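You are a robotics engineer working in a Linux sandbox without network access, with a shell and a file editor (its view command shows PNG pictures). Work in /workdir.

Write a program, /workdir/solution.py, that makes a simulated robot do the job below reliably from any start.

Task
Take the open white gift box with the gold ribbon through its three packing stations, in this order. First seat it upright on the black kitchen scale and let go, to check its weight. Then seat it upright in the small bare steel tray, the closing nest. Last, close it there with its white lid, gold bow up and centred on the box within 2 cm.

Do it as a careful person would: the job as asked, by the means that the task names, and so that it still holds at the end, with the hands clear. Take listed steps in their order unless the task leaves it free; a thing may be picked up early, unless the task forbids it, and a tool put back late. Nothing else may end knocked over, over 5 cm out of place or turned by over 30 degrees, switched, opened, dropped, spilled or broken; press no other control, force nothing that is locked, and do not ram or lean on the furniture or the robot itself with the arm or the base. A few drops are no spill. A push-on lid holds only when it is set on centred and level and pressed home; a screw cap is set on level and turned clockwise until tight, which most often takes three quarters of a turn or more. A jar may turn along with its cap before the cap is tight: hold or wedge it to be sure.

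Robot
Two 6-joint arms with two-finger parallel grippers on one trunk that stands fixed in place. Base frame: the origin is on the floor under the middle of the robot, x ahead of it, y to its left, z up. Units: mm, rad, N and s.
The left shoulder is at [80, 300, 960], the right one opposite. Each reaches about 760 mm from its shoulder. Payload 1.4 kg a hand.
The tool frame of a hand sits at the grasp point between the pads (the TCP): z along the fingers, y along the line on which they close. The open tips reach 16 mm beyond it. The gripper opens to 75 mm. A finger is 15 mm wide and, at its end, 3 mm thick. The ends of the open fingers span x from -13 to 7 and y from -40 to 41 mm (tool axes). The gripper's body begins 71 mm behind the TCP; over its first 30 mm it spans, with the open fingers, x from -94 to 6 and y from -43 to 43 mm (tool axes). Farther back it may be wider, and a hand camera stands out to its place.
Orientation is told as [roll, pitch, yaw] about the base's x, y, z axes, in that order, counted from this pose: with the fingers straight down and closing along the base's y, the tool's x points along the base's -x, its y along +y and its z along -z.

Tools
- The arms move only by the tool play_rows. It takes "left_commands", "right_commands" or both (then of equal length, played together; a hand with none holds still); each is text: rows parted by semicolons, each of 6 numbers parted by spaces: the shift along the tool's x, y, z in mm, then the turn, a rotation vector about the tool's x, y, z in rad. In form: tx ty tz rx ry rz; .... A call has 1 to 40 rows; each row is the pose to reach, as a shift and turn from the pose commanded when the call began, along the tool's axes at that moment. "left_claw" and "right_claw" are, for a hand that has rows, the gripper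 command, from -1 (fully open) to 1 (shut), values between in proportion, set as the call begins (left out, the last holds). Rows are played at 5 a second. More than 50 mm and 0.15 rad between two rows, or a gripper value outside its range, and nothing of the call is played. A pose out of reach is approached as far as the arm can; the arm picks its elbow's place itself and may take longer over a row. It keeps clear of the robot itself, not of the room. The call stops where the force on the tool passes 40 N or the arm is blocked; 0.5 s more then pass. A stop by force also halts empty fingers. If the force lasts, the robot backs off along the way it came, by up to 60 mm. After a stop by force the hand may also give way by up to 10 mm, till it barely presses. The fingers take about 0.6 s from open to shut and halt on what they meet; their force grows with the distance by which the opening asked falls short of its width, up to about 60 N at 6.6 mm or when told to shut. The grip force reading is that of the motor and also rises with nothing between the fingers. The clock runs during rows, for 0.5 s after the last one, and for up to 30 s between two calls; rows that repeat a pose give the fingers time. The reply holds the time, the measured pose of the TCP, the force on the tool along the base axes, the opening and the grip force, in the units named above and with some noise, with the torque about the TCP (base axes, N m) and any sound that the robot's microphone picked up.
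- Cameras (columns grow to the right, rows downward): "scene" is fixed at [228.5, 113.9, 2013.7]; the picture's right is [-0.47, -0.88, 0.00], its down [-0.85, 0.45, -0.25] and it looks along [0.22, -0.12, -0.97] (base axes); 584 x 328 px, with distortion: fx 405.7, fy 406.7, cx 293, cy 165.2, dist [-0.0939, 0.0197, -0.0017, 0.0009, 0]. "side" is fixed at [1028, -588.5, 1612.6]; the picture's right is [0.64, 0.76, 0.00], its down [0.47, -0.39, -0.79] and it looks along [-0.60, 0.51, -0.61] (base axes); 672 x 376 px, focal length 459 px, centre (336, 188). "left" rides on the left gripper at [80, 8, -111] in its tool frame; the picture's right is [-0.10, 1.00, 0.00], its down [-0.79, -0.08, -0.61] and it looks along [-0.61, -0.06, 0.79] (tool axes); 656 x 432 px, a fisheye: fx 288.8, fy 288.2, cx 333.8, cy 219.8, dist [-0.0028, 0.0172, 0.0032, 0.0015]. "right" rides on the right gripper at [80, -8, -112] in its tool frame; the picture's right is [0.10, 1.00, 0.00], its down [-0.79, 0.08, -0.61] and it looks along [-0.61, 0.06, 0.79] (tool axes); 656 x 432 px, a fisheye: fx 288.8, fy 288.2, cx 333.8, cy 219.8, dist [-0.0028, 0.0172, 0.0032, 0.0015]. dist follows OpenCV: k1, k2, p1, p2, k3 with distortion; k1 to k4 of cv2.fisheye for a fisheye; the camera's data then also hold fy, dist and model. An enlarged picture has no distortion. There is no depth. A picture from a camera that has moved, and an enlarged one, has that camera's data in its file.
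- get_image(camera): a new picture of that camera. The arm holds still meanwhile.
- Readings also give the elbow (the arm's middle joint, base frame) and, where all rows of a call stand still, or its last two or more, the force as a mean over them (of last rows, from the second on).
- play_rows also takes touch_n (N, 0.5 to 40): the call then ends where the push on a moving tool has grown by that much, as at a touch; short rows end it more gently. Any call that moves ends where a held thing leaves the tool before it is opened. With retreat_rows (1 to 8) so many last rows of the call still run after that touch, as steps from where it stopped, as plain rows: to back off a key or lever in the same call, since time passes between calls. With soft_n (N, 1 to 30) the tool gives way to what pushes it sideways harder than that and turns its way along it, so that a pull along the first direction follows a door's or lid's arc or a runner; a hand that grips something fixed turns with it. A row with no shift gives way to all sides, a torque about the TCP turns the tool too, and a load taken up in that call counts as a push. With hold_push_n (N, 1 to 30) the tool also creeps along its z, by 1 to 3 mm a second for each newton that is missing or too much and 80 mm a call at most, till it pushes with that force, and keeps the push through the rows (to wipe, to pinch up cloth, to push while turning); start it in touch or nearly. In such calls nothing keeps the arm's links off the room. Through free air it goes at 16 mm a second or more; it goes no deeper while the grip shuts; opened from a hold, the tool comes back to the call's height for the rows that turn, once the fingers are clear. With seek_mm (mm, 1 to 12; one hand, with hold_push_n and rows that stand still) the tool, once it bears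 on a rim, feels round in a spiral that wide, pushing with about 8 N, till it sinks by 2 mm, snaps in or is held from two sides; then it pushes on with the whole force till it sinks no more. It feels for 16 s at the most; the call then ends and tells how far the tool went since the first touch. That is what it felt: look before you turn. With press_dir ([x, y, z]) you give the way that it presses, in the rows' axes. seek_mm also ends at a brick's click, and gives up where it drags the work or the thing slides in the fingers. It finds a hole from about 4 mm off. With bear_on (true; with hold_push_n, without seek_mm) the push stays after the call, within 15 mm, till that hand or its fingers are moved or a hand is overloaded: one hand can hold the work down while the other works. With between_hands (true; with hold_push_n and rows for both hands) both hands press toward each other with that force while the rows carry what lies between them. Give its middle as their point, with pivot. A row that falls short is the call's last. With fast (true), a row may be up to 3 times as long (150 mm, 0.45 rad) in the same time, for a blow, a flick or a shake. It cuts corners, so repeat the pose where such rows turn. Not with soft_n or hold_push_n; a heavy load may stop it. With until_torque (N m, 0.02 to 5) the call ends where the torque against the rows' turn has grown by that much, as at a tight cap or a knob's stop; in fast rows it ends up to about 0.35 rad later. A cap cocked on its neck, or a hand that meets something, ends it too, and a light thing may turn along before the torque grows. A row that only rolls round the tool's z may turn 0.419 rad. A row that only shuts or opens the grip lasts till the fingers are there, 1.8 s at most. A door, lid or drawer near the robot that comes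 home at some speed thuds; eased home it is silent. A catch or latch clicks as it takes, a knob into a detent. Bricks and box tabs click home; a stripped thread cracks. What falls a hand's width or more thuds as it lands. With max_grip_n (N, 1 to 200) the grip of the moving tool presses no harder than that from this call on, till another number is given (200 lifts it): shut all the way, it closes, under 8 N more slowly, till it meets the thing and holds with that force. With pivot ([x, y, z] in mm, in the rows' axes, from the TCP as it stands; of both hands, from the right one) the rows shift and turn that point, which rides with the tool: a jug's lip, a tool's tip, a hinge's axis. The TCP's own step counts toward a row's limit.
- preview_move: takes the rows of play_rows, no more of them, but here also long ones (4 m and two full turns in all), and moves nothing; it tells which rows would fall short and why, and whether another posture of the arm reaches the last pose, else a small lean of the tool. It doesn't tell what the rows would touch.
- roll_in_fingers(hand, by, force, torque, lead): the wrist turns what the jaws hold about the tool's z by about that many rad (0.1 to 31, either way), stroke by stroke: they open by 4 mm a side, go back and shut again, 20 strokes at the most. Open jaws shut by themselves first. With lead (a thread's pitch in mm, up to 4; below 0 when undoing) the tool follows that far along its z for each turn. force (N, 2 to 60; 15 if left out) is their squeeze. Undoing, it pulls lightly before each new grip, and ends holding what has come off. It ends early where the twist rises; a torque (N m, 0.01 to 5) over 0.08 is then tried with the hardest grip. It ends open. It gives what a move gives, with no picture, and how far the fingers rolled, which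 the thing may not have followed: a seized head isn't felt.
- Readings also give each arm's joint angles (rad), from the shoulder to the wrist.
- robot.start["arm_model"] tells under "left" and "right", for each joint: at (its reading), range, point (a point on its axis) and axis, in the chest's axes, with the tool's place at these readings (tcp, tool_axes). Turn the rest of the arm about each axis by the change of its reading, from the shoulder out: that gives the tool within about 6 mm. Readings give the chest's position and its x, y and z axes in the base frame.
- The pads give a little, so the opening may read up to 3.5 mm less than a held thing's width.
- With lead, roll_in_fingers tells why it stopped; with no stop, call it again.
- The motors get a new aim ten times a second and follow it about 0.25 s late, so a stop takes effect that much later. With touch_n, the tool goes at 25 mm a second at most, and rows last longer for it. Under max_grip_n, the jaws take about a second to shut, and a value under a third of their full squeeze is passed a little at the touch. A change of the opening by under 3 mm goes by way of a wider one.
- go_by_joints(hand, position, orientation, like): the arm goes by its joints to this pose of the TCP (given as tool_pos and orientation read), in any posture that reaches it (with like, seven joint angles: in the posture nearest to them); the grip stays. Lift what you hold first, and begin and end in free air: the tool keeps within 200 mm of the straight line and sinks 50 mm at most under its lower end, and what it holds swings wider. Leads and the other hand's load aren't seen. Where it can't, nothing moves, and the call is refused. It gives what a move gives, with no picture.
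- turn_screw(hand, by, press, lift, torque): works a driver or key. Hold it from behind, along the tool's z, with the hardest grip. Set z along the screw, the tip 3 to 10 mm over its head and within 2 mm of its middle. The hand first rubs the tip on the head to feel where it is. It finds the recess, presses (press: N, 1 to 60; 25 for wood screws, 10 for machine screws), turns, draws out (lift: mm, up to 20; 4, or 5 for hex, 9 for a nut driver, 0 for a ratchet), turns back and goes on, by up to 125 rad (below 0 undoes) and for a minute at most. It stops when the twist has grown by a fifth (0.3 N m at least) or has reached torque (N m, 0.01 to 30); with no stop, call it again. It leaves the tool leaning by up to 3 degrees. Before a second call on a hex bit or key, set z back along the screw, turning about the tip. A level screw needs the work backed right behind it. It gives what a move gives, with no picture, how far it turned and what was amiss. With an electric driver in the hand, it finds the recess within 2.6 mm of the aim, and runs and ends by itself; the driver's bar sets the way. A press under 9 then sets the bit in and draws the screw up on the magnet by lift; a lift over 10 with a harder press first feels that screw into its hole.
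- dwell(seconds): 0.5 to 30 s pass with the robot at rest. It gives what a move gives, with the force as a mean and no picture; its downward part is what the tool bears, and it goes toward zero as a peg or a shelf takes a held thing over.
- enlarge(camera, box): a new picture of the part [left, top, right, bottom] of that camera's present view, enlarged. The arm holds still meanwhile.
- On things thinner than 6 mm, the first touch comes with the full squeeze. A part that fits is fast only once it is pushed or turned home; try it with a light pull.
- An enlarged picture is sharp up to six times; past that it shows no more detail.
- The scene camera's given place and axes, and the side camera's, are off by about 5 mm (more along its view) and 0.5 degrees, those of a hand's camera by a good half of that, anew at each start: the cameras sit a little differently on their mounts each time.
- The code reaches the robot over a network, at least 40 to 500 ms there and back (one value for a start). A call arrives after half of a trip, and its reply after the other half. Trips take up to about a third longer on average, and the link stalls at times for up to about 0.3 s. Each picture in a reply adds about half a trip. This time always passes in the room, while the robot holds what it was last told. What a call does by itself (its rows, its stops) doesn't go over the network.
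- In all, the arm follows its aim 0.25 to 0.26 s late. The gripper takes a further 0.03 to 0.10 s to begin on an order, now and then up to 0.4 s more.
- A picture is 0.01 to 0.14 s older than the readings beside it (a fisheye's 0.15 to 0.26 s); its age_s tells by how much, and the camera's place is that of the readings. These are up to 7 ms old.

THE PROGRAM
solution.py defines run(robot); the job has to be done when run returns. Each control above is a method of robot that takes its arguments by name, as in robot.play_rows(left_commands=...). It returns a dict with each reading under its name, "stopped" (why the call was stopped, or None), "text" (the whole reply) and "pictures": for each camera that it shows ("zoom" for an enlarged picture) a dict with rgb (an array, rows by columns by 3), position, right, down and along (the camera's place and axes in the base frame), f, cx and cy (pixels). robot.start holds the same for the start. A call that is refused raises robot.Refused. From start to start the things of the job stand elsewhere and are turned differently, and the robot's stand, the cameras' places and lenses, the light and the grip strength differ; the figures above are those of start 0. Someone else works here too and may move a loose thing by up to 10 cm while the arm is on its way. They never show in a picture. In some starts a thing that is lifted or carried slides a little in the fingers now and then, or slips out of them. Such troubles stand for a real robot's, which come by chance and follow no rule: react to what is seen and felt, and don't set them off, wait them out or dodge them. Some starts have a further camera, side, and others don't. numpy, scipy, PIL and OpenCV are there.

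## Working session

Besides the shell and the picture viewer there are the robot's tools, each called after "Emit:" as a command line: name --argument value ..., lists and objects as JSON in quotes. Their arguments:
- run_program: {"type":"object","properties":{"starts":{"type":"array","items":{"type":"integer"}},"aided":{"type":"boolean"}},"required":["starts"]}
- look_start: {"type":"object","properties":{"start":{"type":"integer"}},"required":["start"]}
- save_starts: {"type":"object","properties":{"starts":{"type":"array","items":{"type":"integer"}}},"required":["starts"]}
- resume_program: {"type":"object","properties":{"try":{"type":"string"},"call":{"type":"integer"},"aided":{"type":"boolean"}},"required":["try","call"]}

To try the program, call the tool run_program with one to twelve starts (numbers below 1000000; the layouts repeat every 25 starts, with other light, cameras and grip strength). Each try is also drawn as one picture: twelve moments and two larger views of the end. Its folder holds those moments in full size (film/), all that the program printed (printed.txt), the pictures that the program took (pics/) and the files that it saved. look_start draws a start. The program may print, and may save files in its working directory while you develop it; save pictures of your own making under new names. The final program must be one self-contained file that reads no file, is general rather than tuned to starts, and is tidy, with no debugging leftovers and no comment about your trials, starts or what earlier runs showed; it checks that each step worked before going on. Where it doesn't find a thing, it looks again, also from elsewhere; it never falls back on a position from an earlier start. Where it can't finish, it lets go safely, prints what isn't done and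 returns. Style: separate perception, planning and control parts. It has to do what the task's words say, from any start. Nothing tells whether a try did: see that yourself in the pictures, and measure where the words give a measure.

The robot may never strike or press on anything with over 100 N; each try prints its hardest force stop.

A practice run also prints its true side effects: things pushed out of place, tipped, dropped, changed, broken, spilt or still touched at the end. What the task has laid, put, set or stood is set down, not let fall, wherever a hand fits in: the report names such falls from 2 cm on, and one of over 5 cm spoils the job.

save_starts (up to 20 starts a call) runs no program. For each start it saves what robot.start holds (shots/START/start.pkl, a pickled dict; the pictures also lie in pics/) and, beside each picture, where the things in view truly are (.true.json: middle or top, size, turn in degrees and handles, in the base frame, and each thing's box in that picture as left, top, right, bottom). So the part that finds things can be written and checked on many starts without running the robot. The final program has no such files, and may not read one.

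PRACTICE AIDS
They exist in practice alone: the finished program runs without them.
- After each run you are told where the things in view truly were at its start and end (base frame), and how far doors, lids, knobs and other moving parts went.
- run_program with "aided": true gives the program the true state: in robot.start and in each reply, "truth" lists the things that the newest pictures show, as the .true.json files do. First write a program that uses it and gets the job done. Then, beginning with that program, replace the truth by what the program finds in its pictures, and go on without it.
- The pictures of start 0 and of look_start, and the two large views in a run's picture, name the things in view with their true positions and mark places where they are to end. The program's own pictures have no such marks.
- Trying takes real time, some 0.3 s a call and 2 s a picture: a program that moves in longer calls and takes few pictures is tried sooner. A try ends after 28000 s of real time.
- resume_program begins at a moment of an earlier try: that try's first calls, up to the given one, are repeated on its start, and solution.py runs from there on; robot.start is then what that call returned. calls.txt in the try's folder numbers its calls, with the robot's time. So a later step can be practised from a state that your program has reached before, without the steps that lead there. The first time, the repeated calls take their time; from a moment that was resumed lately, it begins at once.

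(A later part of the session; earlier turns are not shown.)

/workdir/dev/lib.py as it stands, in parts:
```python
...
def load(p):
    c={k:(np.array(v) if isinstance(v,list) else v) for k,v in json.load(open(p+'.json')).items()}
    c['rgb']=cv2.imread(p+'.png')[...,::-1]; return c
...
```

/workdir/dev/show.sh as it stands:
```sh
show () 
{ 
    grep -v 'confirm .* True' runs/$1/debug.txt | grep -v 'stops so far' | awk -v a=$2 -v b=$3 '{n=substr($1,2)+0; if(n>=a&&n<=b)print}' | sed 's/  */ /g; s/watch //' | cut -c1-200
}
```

```bash
cd /workdir; . dev/show.sh; show 035_start286 19 85 | cut -c1-220; python3 - <<'E'
import pickle, numpy as np
np.set_printoptions(precision=2, suppress=True, linewidth=200)
for run in ('035_start286','035_start236','035_start211','035_start261'):
    P=pickle.load(open(f'runs/{run}/plays.pkl','rb'))
    print(run, [(p[0],p[1][0],float(round(p[4][2],2))) for p in P if p[4][2]<0.75])
E
```

```text
[19] orient right True tries 1 [1. 1. 0.78 0. ]x0 shift [ 1.2 -3. -10.5] twist [-0.7 1.8 -3.9]
[21] sight left box True tries 1 [0.87 0.7 0.77 0.53]x0 shift [-19.3 8.5 14.7] twist [-3.4 -3.8 2.2]
[23] sight left box True tries 1 [0.84]x0 shift [-18.2 6.3 14.6] twist [-3.7 -4.3 1.9]
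[24] moved? box 208 0.98
[26] sight left box True tries 1 [0.86]x0 shift [-21.3 10.2 14.7] twist [-4.8 -5.4 -0.1]
[27] moved? box 192 0.97
[33] at grasp box [562.4 392.7 910. ] y67.0 l[ 0. -0.] off [ 93.6 278. ] h -18.0 | T ([565.0, 399.0, 958.0], -23.0, 0, 910.0) | lag [-0.9 1.6 -9. ] w 75.0 g [64. 0. 70.] 55.0
[34] gripped box [562.4 392.7 910. ] y67.0 l[ 0. -0.] off [ 93.6 278. ] h -18.0 | T ([562.0, 396.0, 959.0], -25.0, 1, 910.0) | lag [-0.2 1.8 -4.2] w 2.5 g [64. 0. 71.] 54.9
[37] box [552.1 388.7 962.3] y64.6 l[ 1. -0.4] off [108.2 277.3] h 34.3 [0.97 0.91 0.98 0.97]x0 | T ([554.0, 394.0, 1009.0], -26.0, 1, 959.0) | lag [ 1.7 1.4 -12.5] w 2.5 g [68. -0. 72.] 54.6
[41] box [623.5 132.6 964. ] y89.5 l[-4.8 -0.6] off [ 3.9 14.5] h 36.0 [0.98 0.96 0.81 0.96]x0 | T ([625.0, 141.0, 1012.0], -1.0, 5, 958.0) | lag [-2.2 3.5 -3.5] w 2.5 g [80. -1. 71.] 53.4
[44] box [625.8 146. 945. ] y90.4 l[-0.2 -0.1] off [1.3 0.7] h 17.0 [0.98 0.95 0.85 0.98]x0 | T ([628.0, 150.0, 994.0], 0.0, 0, 945.0) | lag [-3.4 4.2 -1.3] w 2.5 g [80. -1. 71.] 53.5
[47] box [627.7 146.9 937.4] y90.0 l[ 0.2 -0. ] off [1.1 0.6] h 9.4 [0.98 0.97 0.84 0.98]x0 | T ([630.0, 151.0, 986.0], 0.0, 0, 937.0) | lag [-1.8 3.8 -1. ] w 2.5 g [80. -1. 70.] 53.5
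[50] box [629. 145.7 928.1] y90.2 l[-0.1 -0.3] off [2.6 0.9] h 0.1 [0.98 0.97 0.84 1. ]x0 | T ([631.0, 150.0, 977.0], 0.0, 0, 928.0) | lag [-0.4 3.7 -2.3] w 2.5 g [80. -1. 70.] 53.4
[53] box [629.4 145.7 929. ] y90.2 l[-0.2 -1. ] off [2.8 0.9] h 1.0 [0.98 0.97 0.78 0.96]x0 | T ([631.0, 150.0, 978.0], 0.0, 1, 928.0) | lag [0.6 2.9 2.7] w 2.5 g [80. -0. 69.] 53.4
[60] done box [628.9 145.8 928. ] y90.3 l[ 0.1 -0.2] off [2.5 0.8] h -0.0 [0.98 0.98 0.84 0.98]x0 | T ([631.0, 150.0, 976.0], 0.0, 0, 928.0) | lag [ 1.7 2. -1.4] w 75.0 g [80. -0. 69.] 53.4
[68] orient right True tries 1 [0.8 0.92 0.94 0.94]x0 shift [ 3.8 -0.3 -7. ] twist [-1.8 0.3 -3. ]
[70] sight left box True tries 2 [0.97 0.3 0.97 0.56]x0 shift [-16.4 -5.2 21.6] twist [ 0. -6.4 -2. ]
[72] sight left box True tries 1 [0.96]x0 shift [-20.2 -6.3 17.9] twist [ 0.1 -7.9 -3.6]
[73] moved? box 176 0.98
[75] sight left box True tries 1 [0.86]x0 shift [-22.4 -4.6 19.5] twist [-1.6 -7.4 -4.2]
[76] moved? box 158 0.96
[77] at grasp box [628.8 145.7 928. ] y90.4 l[-0. 0.] off [ 56.4 214.5] h 14.0 | T ([631.0, 150.0, 976.0], 0.0, 0, 928.0) | lag [-2.9 -1. 2.8] w 75.0 g [64. 0. 77.] 60.0
[78] gripped box [628.8 145.7 928. ] y90.4 l[-0. 0.] off [ 56.4 214.5] h 14.0 | T ([630.0, 146.0, 977.0], -2.0, 0, 928.0) | lag [ 1.1 -2.1 5. ] w 2.5 g [65. 1. 77.] 59.5
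[81] box [621.4 145.8 961.1] y87.7 l[1.5 1.1] off [ 52.7 218.4] h 47.1 [0.98 0.94 0.96 1. ]x0 | T ([625.0, 149.0, 1009.0], -2.0, 2, 958.0) | lag [-2.4 -0.5 -1. ] w 2.5 g [67. -2. 79.] 60.4
035_start286 [(35, 'l', 0.62)]
035_start236 [(31, 'l', 0.61), (75, 'l', 0.59), (76, 'l', 0.56), (79, 'l', 0.65), (82, 'l', 0.69), (85, 'l', 0.69)]
035_start211 [(99, 'l', 0.62), (100, 'l', 0.71)]
035_start261 [(80, 'l', 0.67), (81, 'l', 0.53), (84, 'l', 0.6), (87, 'l', 0.7), (93, 'l', 0.75), (96, 'l', 0.68)]
```

```bash
cd /workdir; cat src/e_world.py; cat src/d_solids.py
```

```text
# ================================================================ perception: the bench

class Trouble(Exception):
    """A step did not work out."""


# What each portable thing may stand on, and how far its foot then is above that one's foot.
SUPPORTS = {
    'box': {'scale': SCALE_TOP, 'tray': TRAY_FLOOR},
    'lid': {'box': BOX_HEIGHT - LID_OVERLAP, 'scale': SCALE_TOP, 'tray': TRAY_FLOOR},
}
LEVEL = 1.8 * DEG
ARM_DOUBT = (15.0, 4 * DEG)

# How much of a thing's outline a close-up confirms at the pose found, and that close-up.
Finding = namedtuple('Finding', 'share frame view')


def flat(shift, turning):
    """The doubt of a thing that stands level."""
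    return (shift, shift, 0), (0, 0, turning)


def leanings(name, frame, angles=(4 * DEG, 11 * DEG)):
    """Guesses for a thing that is not level: one side propped up, or all of it."""
    top = frame @ pose(position=UP * KINDS[name].height)
    yield shifted(frame, UP * {'box': TRAY_RIM - TRAY_FLOOR, 'lid': LID_OVERLAP}[name])
    for angle in angles:
        for axis in SIDES:
            yield top @ pose(turn(axis * angle), UP * BOX_HALF * angle) \
                @ pose(position=-UP * KINDS[name].height)


class World:
    """Where the things are, in the frame that the scene camera gives to the bench."""

    def __init__(self, robot, arms):
        self.robot, self.arms = robot, arms
        self.scene = Body(camera_pose(robot.start['pictures']['scene']))
        self.things, self.close_ups, self.homes = {}, {}, {}
        self.calibrated = False

    def __getitem__(self, name):
        return self.things[name]

    def solids(self, but=()):
        return [solid for name, thing in self.things.items() if name not in but
                for solid in thing_solids(name, thing.pose)]

    def hidden(self, view, thing, points):
        """Which of a thing's points lie behind another thing, the bow or an arm."""
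        eye = view.camera.pose[:3, 3]
        own = [name for name, kind in KINDS.items() if kind.edges is thing.edges]
        things = self.solids(but=own + ['scale'])
        if own == ['lid']:
            things += thing_solids('lid', thing.pose)[1:]
        arms = [solid for arm in self.arms.values() for solid in arm.solids]
        return behind(things, eye, points, 1.5) | behind(arms, eye, points, 5)

    def fit(self, pairs, reach_mm):
        return fit(pairs, reach_mm, self.hidden)

    # ---- pictures

    def camera(self, name):
        """The named camera, where it is believed to be now."""
        if name in self.arms:
            return Body(self.arms[name].tool @ self.arms[name].mount)
        return self.scene if name == 'scene' else Body(camera_pose(self.robot.start['pictures'][name]))

    def picture(self, name):
        return View(self.robot.get_image(camera=name)['pictures'][name], self.camera(name))

    def enlarged(self, name, solids, border):
        """A sharp picture of the place that the solids take up, or None if it is out of view."""
        lens = View(self.robot.start['pictures'][name], self.camera(name))
        corners = np.stack(np.meshgrid(*[(0, 1)] * 3), axis=-1).reshape(-1, 3)
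        pixels = lens.project(np.vstack([
            carry_points(s.frame, s.low - border + corners * (s.high - s.low + 2 * border))
            for s in solids]))
        pixels = np.clip(pixels[pixels[:, 0] > -1e3], 0, lens.size)
        if len(pixels) == 0 or np.ptp(pixels, axis=0).min() < 15:
            return None
        box = [round(float(v), 1) for v in (*pixels.min(axis=0), *pixels.max(axis=0))]
        try:
            return View(self.robot.enlarge(camera=name, box=box)['pictures']['zoom'], lens.camera)
        except self.robot.Refused:
            return None

    # ---- things at rest

    def base_under(self, name, position):
        """What the thing would stand on there; None for the bench."""
        for base in SUPPORTS.get(name, {}):
            if base in self.things:
                local = carry_points(inverse(self[base].pose), position)
                if np.all(np.abs(local[:2]) < KINDS[base].half):
                    return base
        return None

    def floor_under(self, name, position):
        base = self.base_under(name, position)
        return BENCH_Z if base is None else self[base].pose[2, 3] + SUPPORTS[name][base]

    def stood(self, name, frame):
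        """The pose set level on what lies under it."""
        return upright(*frame[:2, 3], self.floor_under(name, frame[:3, 3]), yaw_of(frame))

    def place(self, view, name, guess, reach_mm, lean):
        """Fit a thing near guess, level or free to lean. Gives its share of outline and its pose."""
        height_doubt = 5 * lean if self.calibrated else 15
        thing = Body(guess, (reach_mm, reach_mm, height_doubt), np.array([8 * lean, 8 * lean, 5]) * DEG,
                     KINDS[name].edges)
        self.fit([(view, thing)], reach_mm)
        thing.expect(settle_symmetry(view, name, thing.pose), thing.doubt[:3], thing.doubt[3:])
        return self.fit([(view, thing)], 2)[0] * has_its_look(view, name, thing.pose), thing.pose

    def examine(self, name, guess, reach_mm):
        """Look closely from above for a thing at rest near guess."""
        level = self.stood(name, guess)
        view = self.enlarged('scene', thing_solids(name, level), max(reach_mm, 20))
        if view is None:
            return Finding(0, guess, None)
        share, frame = self.place(view, name, level, reach_mm, lean=False)
        if share < 0.9:
            farther = self.place(view, name, level, 2.5 * reach_mm, lean=False)
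            if farther[0] > share + 0.05:
                share, frame = farther
        if share < 0.85 and name in SUPPORTS and self.calibrated:
            leaning = max((self.place(view, name, option, 10, lean=True)
                           for option in leanings(name, frame if share > 0.4 else level)),
                          key=lambda outcome: outcome[0])
            if leaning[0] > max(share + 0.1, 0.7):
                share, frame = leaning
        return Finding(share, frame, view)

    def guesses(self, name, overview):
        """Where a thing may be, and within what reach: its last place, then its like in the overview."""
        if overview is None:
            if name in self.things:
                yield self[name].pose, 10
            overview = self.picture('scene')
        floors = [BENCH_Z] + [self[base].pose[2, 3] + rise for base, rise in
                              SUPPORTS.get(name, {}).items() if base in self.things and rise > 10]
        options = [(score, guess) for floor in floors for score, guess in candidates(overview, name, floor)
                   if score > 0.1 and abs(self.floor_under(name, guess[:3, 3]) - floor) < 20]
        for _, guess in sorted(options, key=lambda option: -option[0])[:4]:
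            yield guess, 12 if overview.camera is self.scene else 28

    def look_for(self, name, overview=None):
        """Bring a thing's pose up to date, from above or from an overview. Tells whether it was seen."""
        best = Finding(0.6, None, None)
        for guess, reach_mm in self.guesses(name, overview):
            finding = self.examine(name, guess, reach_mm)
            if finding.share > best.share + 0.05 * (best.view is not None):
                best = finding
            if best.share > 0.8:
                break
        if best.view is None:
            return False
        self.things[name], self.close_ups[name] = Body(best.frame, edges=KINDS[name].edges), best.view
        if tilt_of(best.frame) < LEVEL and self.base_under(name, best.frame[:3, 3]) in (None, 'scale'):
            self.homes[name] = self.stood(name, best.frame)
        return True

    def has_moved(self, name):
        """Whether the view from above, as far as the arms leave it free, shows a thing to be gone."""
        view = self.enlarged('scene', thing_solids(name, self[name].pose), 20)
        matches = [] if view is None else match_thing(view, self[name], 2, self.hidden)
        hits = [hit for match in matches for hit in confirmed(match)]
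        debug_moved(name, hits)
        return len(hits) > 25 and np.mean(hits) < 0.55

    def calibrate(self):
        """Work out from the things' known sizes how the scene camera stands to the bench."""
        self.scene.expect(self.scene.pose, (3, 3, 12), 0.5 * DEG)
        for name, thing in self.things.items():
            thing.expect(self.stood(name, thing.pose), *flat(30, 3 * DEG))
        self.fit([(self.close_ups[name], thing) for name, thing in self.things.items()], 10)
        for body in (self.scene, *self.things.values()):
            body.fix()
        self.calibrated = True

    # ---- hand cameras

    def locate_camera(self, pairs, shift, turning, judge, looseness=0):
        """Fit the first pair's camera, and its thing if loose, trying several turns of the camera.

        Gives the best fit's shares of outline, as judge rates them, and its camera's and thing's poses."""
        view, thing = pairs[0]
        camera, camera_guess, thing_guess = view.camera, view.camera.pose, thing.pose
        best, best_merit = (0, camera_guess, thing_guess), 0
        for pitch, yaw in [(0, 0)] + [(a, b) for a in (-1, 0, 1) for b in (-1, 0, 1) if a or b]:
            camera.expect(camera_guess, shift, turning)
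            camera.pose = camera_guess @ pose(turn(np.array([pitch, yaw, 0]) * 1.25 * turning))
            thing.expect(thing_guess, looseness, looseness * DEG)
            shares = self.fit(pairs, min(2.5 * shift, 25))
            likely = np.all(np.abs(difference(camera.pose, camera_guess)) < 2.6 * camera.doubt)
            if likely and judge(shares) + sum(shares) > best_merit:
                best, best_merit = (judge(shares), camera.pose, thing.pose), judge(shares) + sum(shares)
                debug_shares(shares, looseness)
            if best[0] > 0.78:
                break
        camera.expect(camera_guess)
        thing.expect(thing_guess)
        return best

    def orient(self, arm):
        """Learn the arm's true pose from its view of all the things. Tells whether it could."""
        view = self.picture(arm.side)
        share, camera, _ = self.locate_camera([(view, thing) for thing in self.things.values()],
                                              *ARM_DOUBT, lambda shares: np.mean(sorted(shares)[-2:]))
        if share > 0.55:
            arm.learn(camera @ inverse(arm.mount))
        return share > 0.55

    def sight(self, arm, name, doubt=None):
        """Learn the arm's true pose from its view of a thing at rest. Tells whether that was in place.

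        With no doubt given, the other things serve as landmarks, and the thing may turn out to lean."""
        view, thing = self.picture(arm.side), self[name]
        pairs = [(view, thing)] + [(view, t) for t in self.things.values() if not doubt and t is not thing]
        share, camera, _ = self.locate_camera(pairs, *(doubt or ARM_DOUBT), lambda shares: shares[0])
        leans = tilt_of(thing.pose) > LEVEL
        if not doubt and (leans or share < 0.72):
            loose_share, loose_camera, frame = self.locate_camera(
                pairs + [(self.close_ups[name], thing)], *ARM_DOUBT,
                lambda shares: shares[0] * (shares[-1] > 0.6), looseness=8)
            if loose_share > max(share + 0.12 * (not leans), 0.6):
                share, camera = loose_share, loose_camera
                thing.expect(frame)
        if share > 0.6:
            arm.learn(camera @ inverse(arm.mount))
        return share > 0.6

    # ---- things on the move

    def follow(self, view, support, rider):
        """Follow a support that may have slid a little, and take the thing that stands on it along."""
        before = support.pose
        support.expect(before, *flat(5, 2 * DEG))
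        share = self.fit([(view, support)], 7)[0]
        support.expect(support.pose if share > 0.6 else before)
        rider.expect(support.pose @ inverse(before) @ rider.pose)

    def track(self, name, guess, base, watcher, reach_mm):
        """Fit a thing, free in all axes, and the base it is meant for, from above and from the side.

        Tells for each of the two whether it is there. A box shows little of itself under its lid,
        so a lid that sinks no deeper than its seat vouches for it."""
        thing, under = self[name], self[base]
        thing.expect(guess)
        solids = thing_solids(name, guess) + thing_solids(base, under.pose)
        views = [self.enlarged(camera, solids, reach_mm / 2) for camera in ('scene', watcher.side)]
        if None in views:
            return False, False
        at_rest, support = [under], self.base_under(base, under.pose[:3, 3])
        if support:
            self.follow(views[0], self[support], under)
            at_rest.append(self[support])
        under_guess = under.pose
        best = Tracker(self, name, views, at_rest, reach_mm).best()
        debug_shares(best.shares, 0)
        height = best.thing[2, 3] - under_guess[2, 3] - SUPPORTS[name][base]
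        covered = base == 'box' and height < LID_OVERLAP
        thing_seen = best.shares[0] > 0.3 and best.shares[1] > 0.5
        base_seen = max(best.shares[2:]) > (0.35 if covered else 0.58)
        thing.expect(best.thing if thing_seen else guess)
        under.expect(best.base if base_seen else under_guess)
        if thing_seen and base_seen:
            watcher.learn(best.camera @ inverse(watcher.mount))
        return thing_seen, base_seen or (thing_seen and covered and height > -2.5)


# shares: of the thing from above and from the side, then of the base; the rest are fitted poses.
Outcome = namedtuple('Outcome', 'merit shares thing base camera')


class Tracker:
    """Competing fits of a moving thing and its base to a view from above and one from the side."""

    def __init__(self, world, name, views, at_rest, reach_mm):
        self.world, self.name, self.reach_mm = world, name, reach_mm
        self.thing, self.base, self.camera = world[name], at_rest[0], views[1].camera
        self.guess, self.base_guess, self.camera_guess = self.thing.pose, self.base.pose, self.camera.pose
        self.pairs = [(view, body) for body in (self.thing, self.base) for view in views]
        self.unclaimed = [(view.without(at_rest, 3.5), self.thing) for view in views]
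        self.outcomes = []

    def attempt(self, start, reach_mm, side_first=False, base_doubt=0.7):
        """Close in from start without the edges of the things at rest, then settle on all edges."""
        doubt = max(reach_mm, self.reach_mm)
        self.thing.expect(start, doubt, min(doubt, 14) * 0.6 * DEG)
        self.base.expect(self.base_guess, *flat(base_doubt, base_doubt * 0.5 * DEG))
        self.camera.expect(self.camera_guess, 0.5, 0.1 * DEG)
        self.world.fit(self.unclaimed[side_first:] + self.pairs[2:], reach_mm)
        shares = self.world.fit(self.pairs, 2)
        surprise = np.linalg.norm(self.thing.pose[:3, 3] - self.guess[:3, 3]) / (self.reach_mm / 2)
        merit = evidence(self.pairs, self.world.hidden) - 3 * np.log1p(surprise ** 2) - 0.5 * base_doubt
        self.outcomes.append(Outcome(merit, shares, self.thing.pose, self.base.pose, self.camera.pose))

    def leader(self):
        return max(self.outcomes, key=lambda outcome: outcome.merit)

    def convinces(self, above, aside):
        shares = self.leader().shares
        return shares[0] > above and shares[1] > aside and max(shares[2:]) > 0.7

    def best(self):
        """Try the likely starts, and the unlikely ones only while no fit convinces."""
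        guess, reach = self.guess, self.reach_mm
        farther = unit((guess[:3, 3] - self.camera_guess[:3, 3]) * (1, 1, 0)) * reach
        for start in ((guess, reach), (guess, reach, True), (shifted(guess, farther), reach),
                      (guess, 30), (guess, 25, False, 10)):
            self.attempt(*start)
            if self.convinces(0.75, 0.85):
                return self.leader()
        self.attempt(self.leader().thing, 8)
        for start in (shifted(guess, -12 * UP), *leanings(self.name, guess, (12 * DEG,))):
            if min(self.leader().shares[0] + 0.25, self.leader().shares[1]) > 0.72:
                break
            self.attempt(start, 14)
        return self.leader()

# ================================================================ geometry: solids

# A cuboid between the corners low and high of its frame.
Solid = namedtuple('Solid', 'frame low high')
THING_SOLIDS = {
    'box': [((-BOX_HALF, -BOX_HALF, 0), (BOX_HALF, BOX_HALF, BOX_HEIGHT))],
    'lid': [((-LID_HALF, -LID_HALF, 0), (LID_HALF, LID_HALF, LID_SKIRT)),
            ((-47, -14, LID_SKIRT), (47, 14, BOW_TOP))],
    'tray': [((-TRAY_HALF[0], y - 1, 0), (TRAY_HALF[0], y + 1, TRAY_RIM)) for y in (-69, 69)]
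            + [((x - 1, -TRAY_HALF[1], 0), (x + 1, TRAY_HALF[1], TRAY_RIM)) for x in (-99, 99)],
    'scale': [((-SCALE_HALF[0], -SCALE_HALF[1], 0), (*SCALE_HALF, SCALE_TOP))],
}
BENCH_SOLID = Solid(pose(), np.array([BENCH_AREA[0][0], -1500, 0]), np.array([1500, 1500, BENCH_Z]))


def thing_solids(name, frame):
    return [Solid(frame, np.array(low), np.array(high)) for low, high in THING_SOLIDS[name]]


def finger_solids(tool, opening):
    solids = []
    for back, thickness, low_z, high_z in ((-15, 7, -12, 16), (-45, 15, -42, -12), (-94, 28, -78, -42)):
        for side in (-1, 1):
            near, far = sorted((side * opening / 2, side * (opening / 2 + thickness)))
            solids.append(Solid(tool, np.array([back, near, low_z]), np.array([7, far, high_z])))
    return solids


def hand_solids(tool):
    """The gripper's body, its motor, and the hand camera with its stalk."""
    return [Solid(tool, np.array(low), np.array(high)) for low, high in (
        ((-94, -50, -101), (6, 50, -71)), ((-76, -33, -175), (-11, 33, -101)),
        ((62, -26, -142), (104, 26, -108)), ((-11, -14, -150), (62, 14, -120)))]


def link_solid(start, end, radius):
    along = unit(end - start)
    across = unit(np.cross(along, (0.1, 1.0, 0.0)))
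    frame = pose(np.column_stack([along, across, np.cross(along, across)]), start)
    length = np.linalg.norm(end - start)
    return Solid(frame, np.full(3, -radius), np.array([length + radius, radius, radius]))


def clearance(solids, others):
    """Roughly the smallest gap between two sets of solids."""
    grid = np.stack(np.meshgrid(*[np.linspace(0, 1, 4)] * 3), axis=-1).reshape(-1, 3)
    points = np.vstack([carry_points(s.frame, s.low + grid * (s.high - s.low)) for s in solids])
    gap = np.inf
    for other in others:
        local = carry_points(inverse(other.frame), points)
        gap = min(gap, np.linalg.norm(local - np.clip(local, other.low, other.high), axis=1).min())
    return gap


def behind(solids, eye, points, margin):
    """Which of the points the solids hide from eye."""
    if not solids:
        return np.zeros(len(points), bool)
    frames, lows, highs = (np.array(column) for column in zip(*solids))
    origins = (eye - frames[:, None, :3, 3]) @ frames[:, :3, :3]
    rays = (points - eye) @ frames[:, :3, :3] + 1e-9
    crossings = (np.stack([lows - margin, highs + margin])[:, :, None] - origins) / rays
    enter, leave = crossings.min(axis=0).max(axis=2), crossings.max(axis=0).min(axis=2)
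    return np.any((enter < leave) & (enter > 0) & (enter < 1), axis=0)
```

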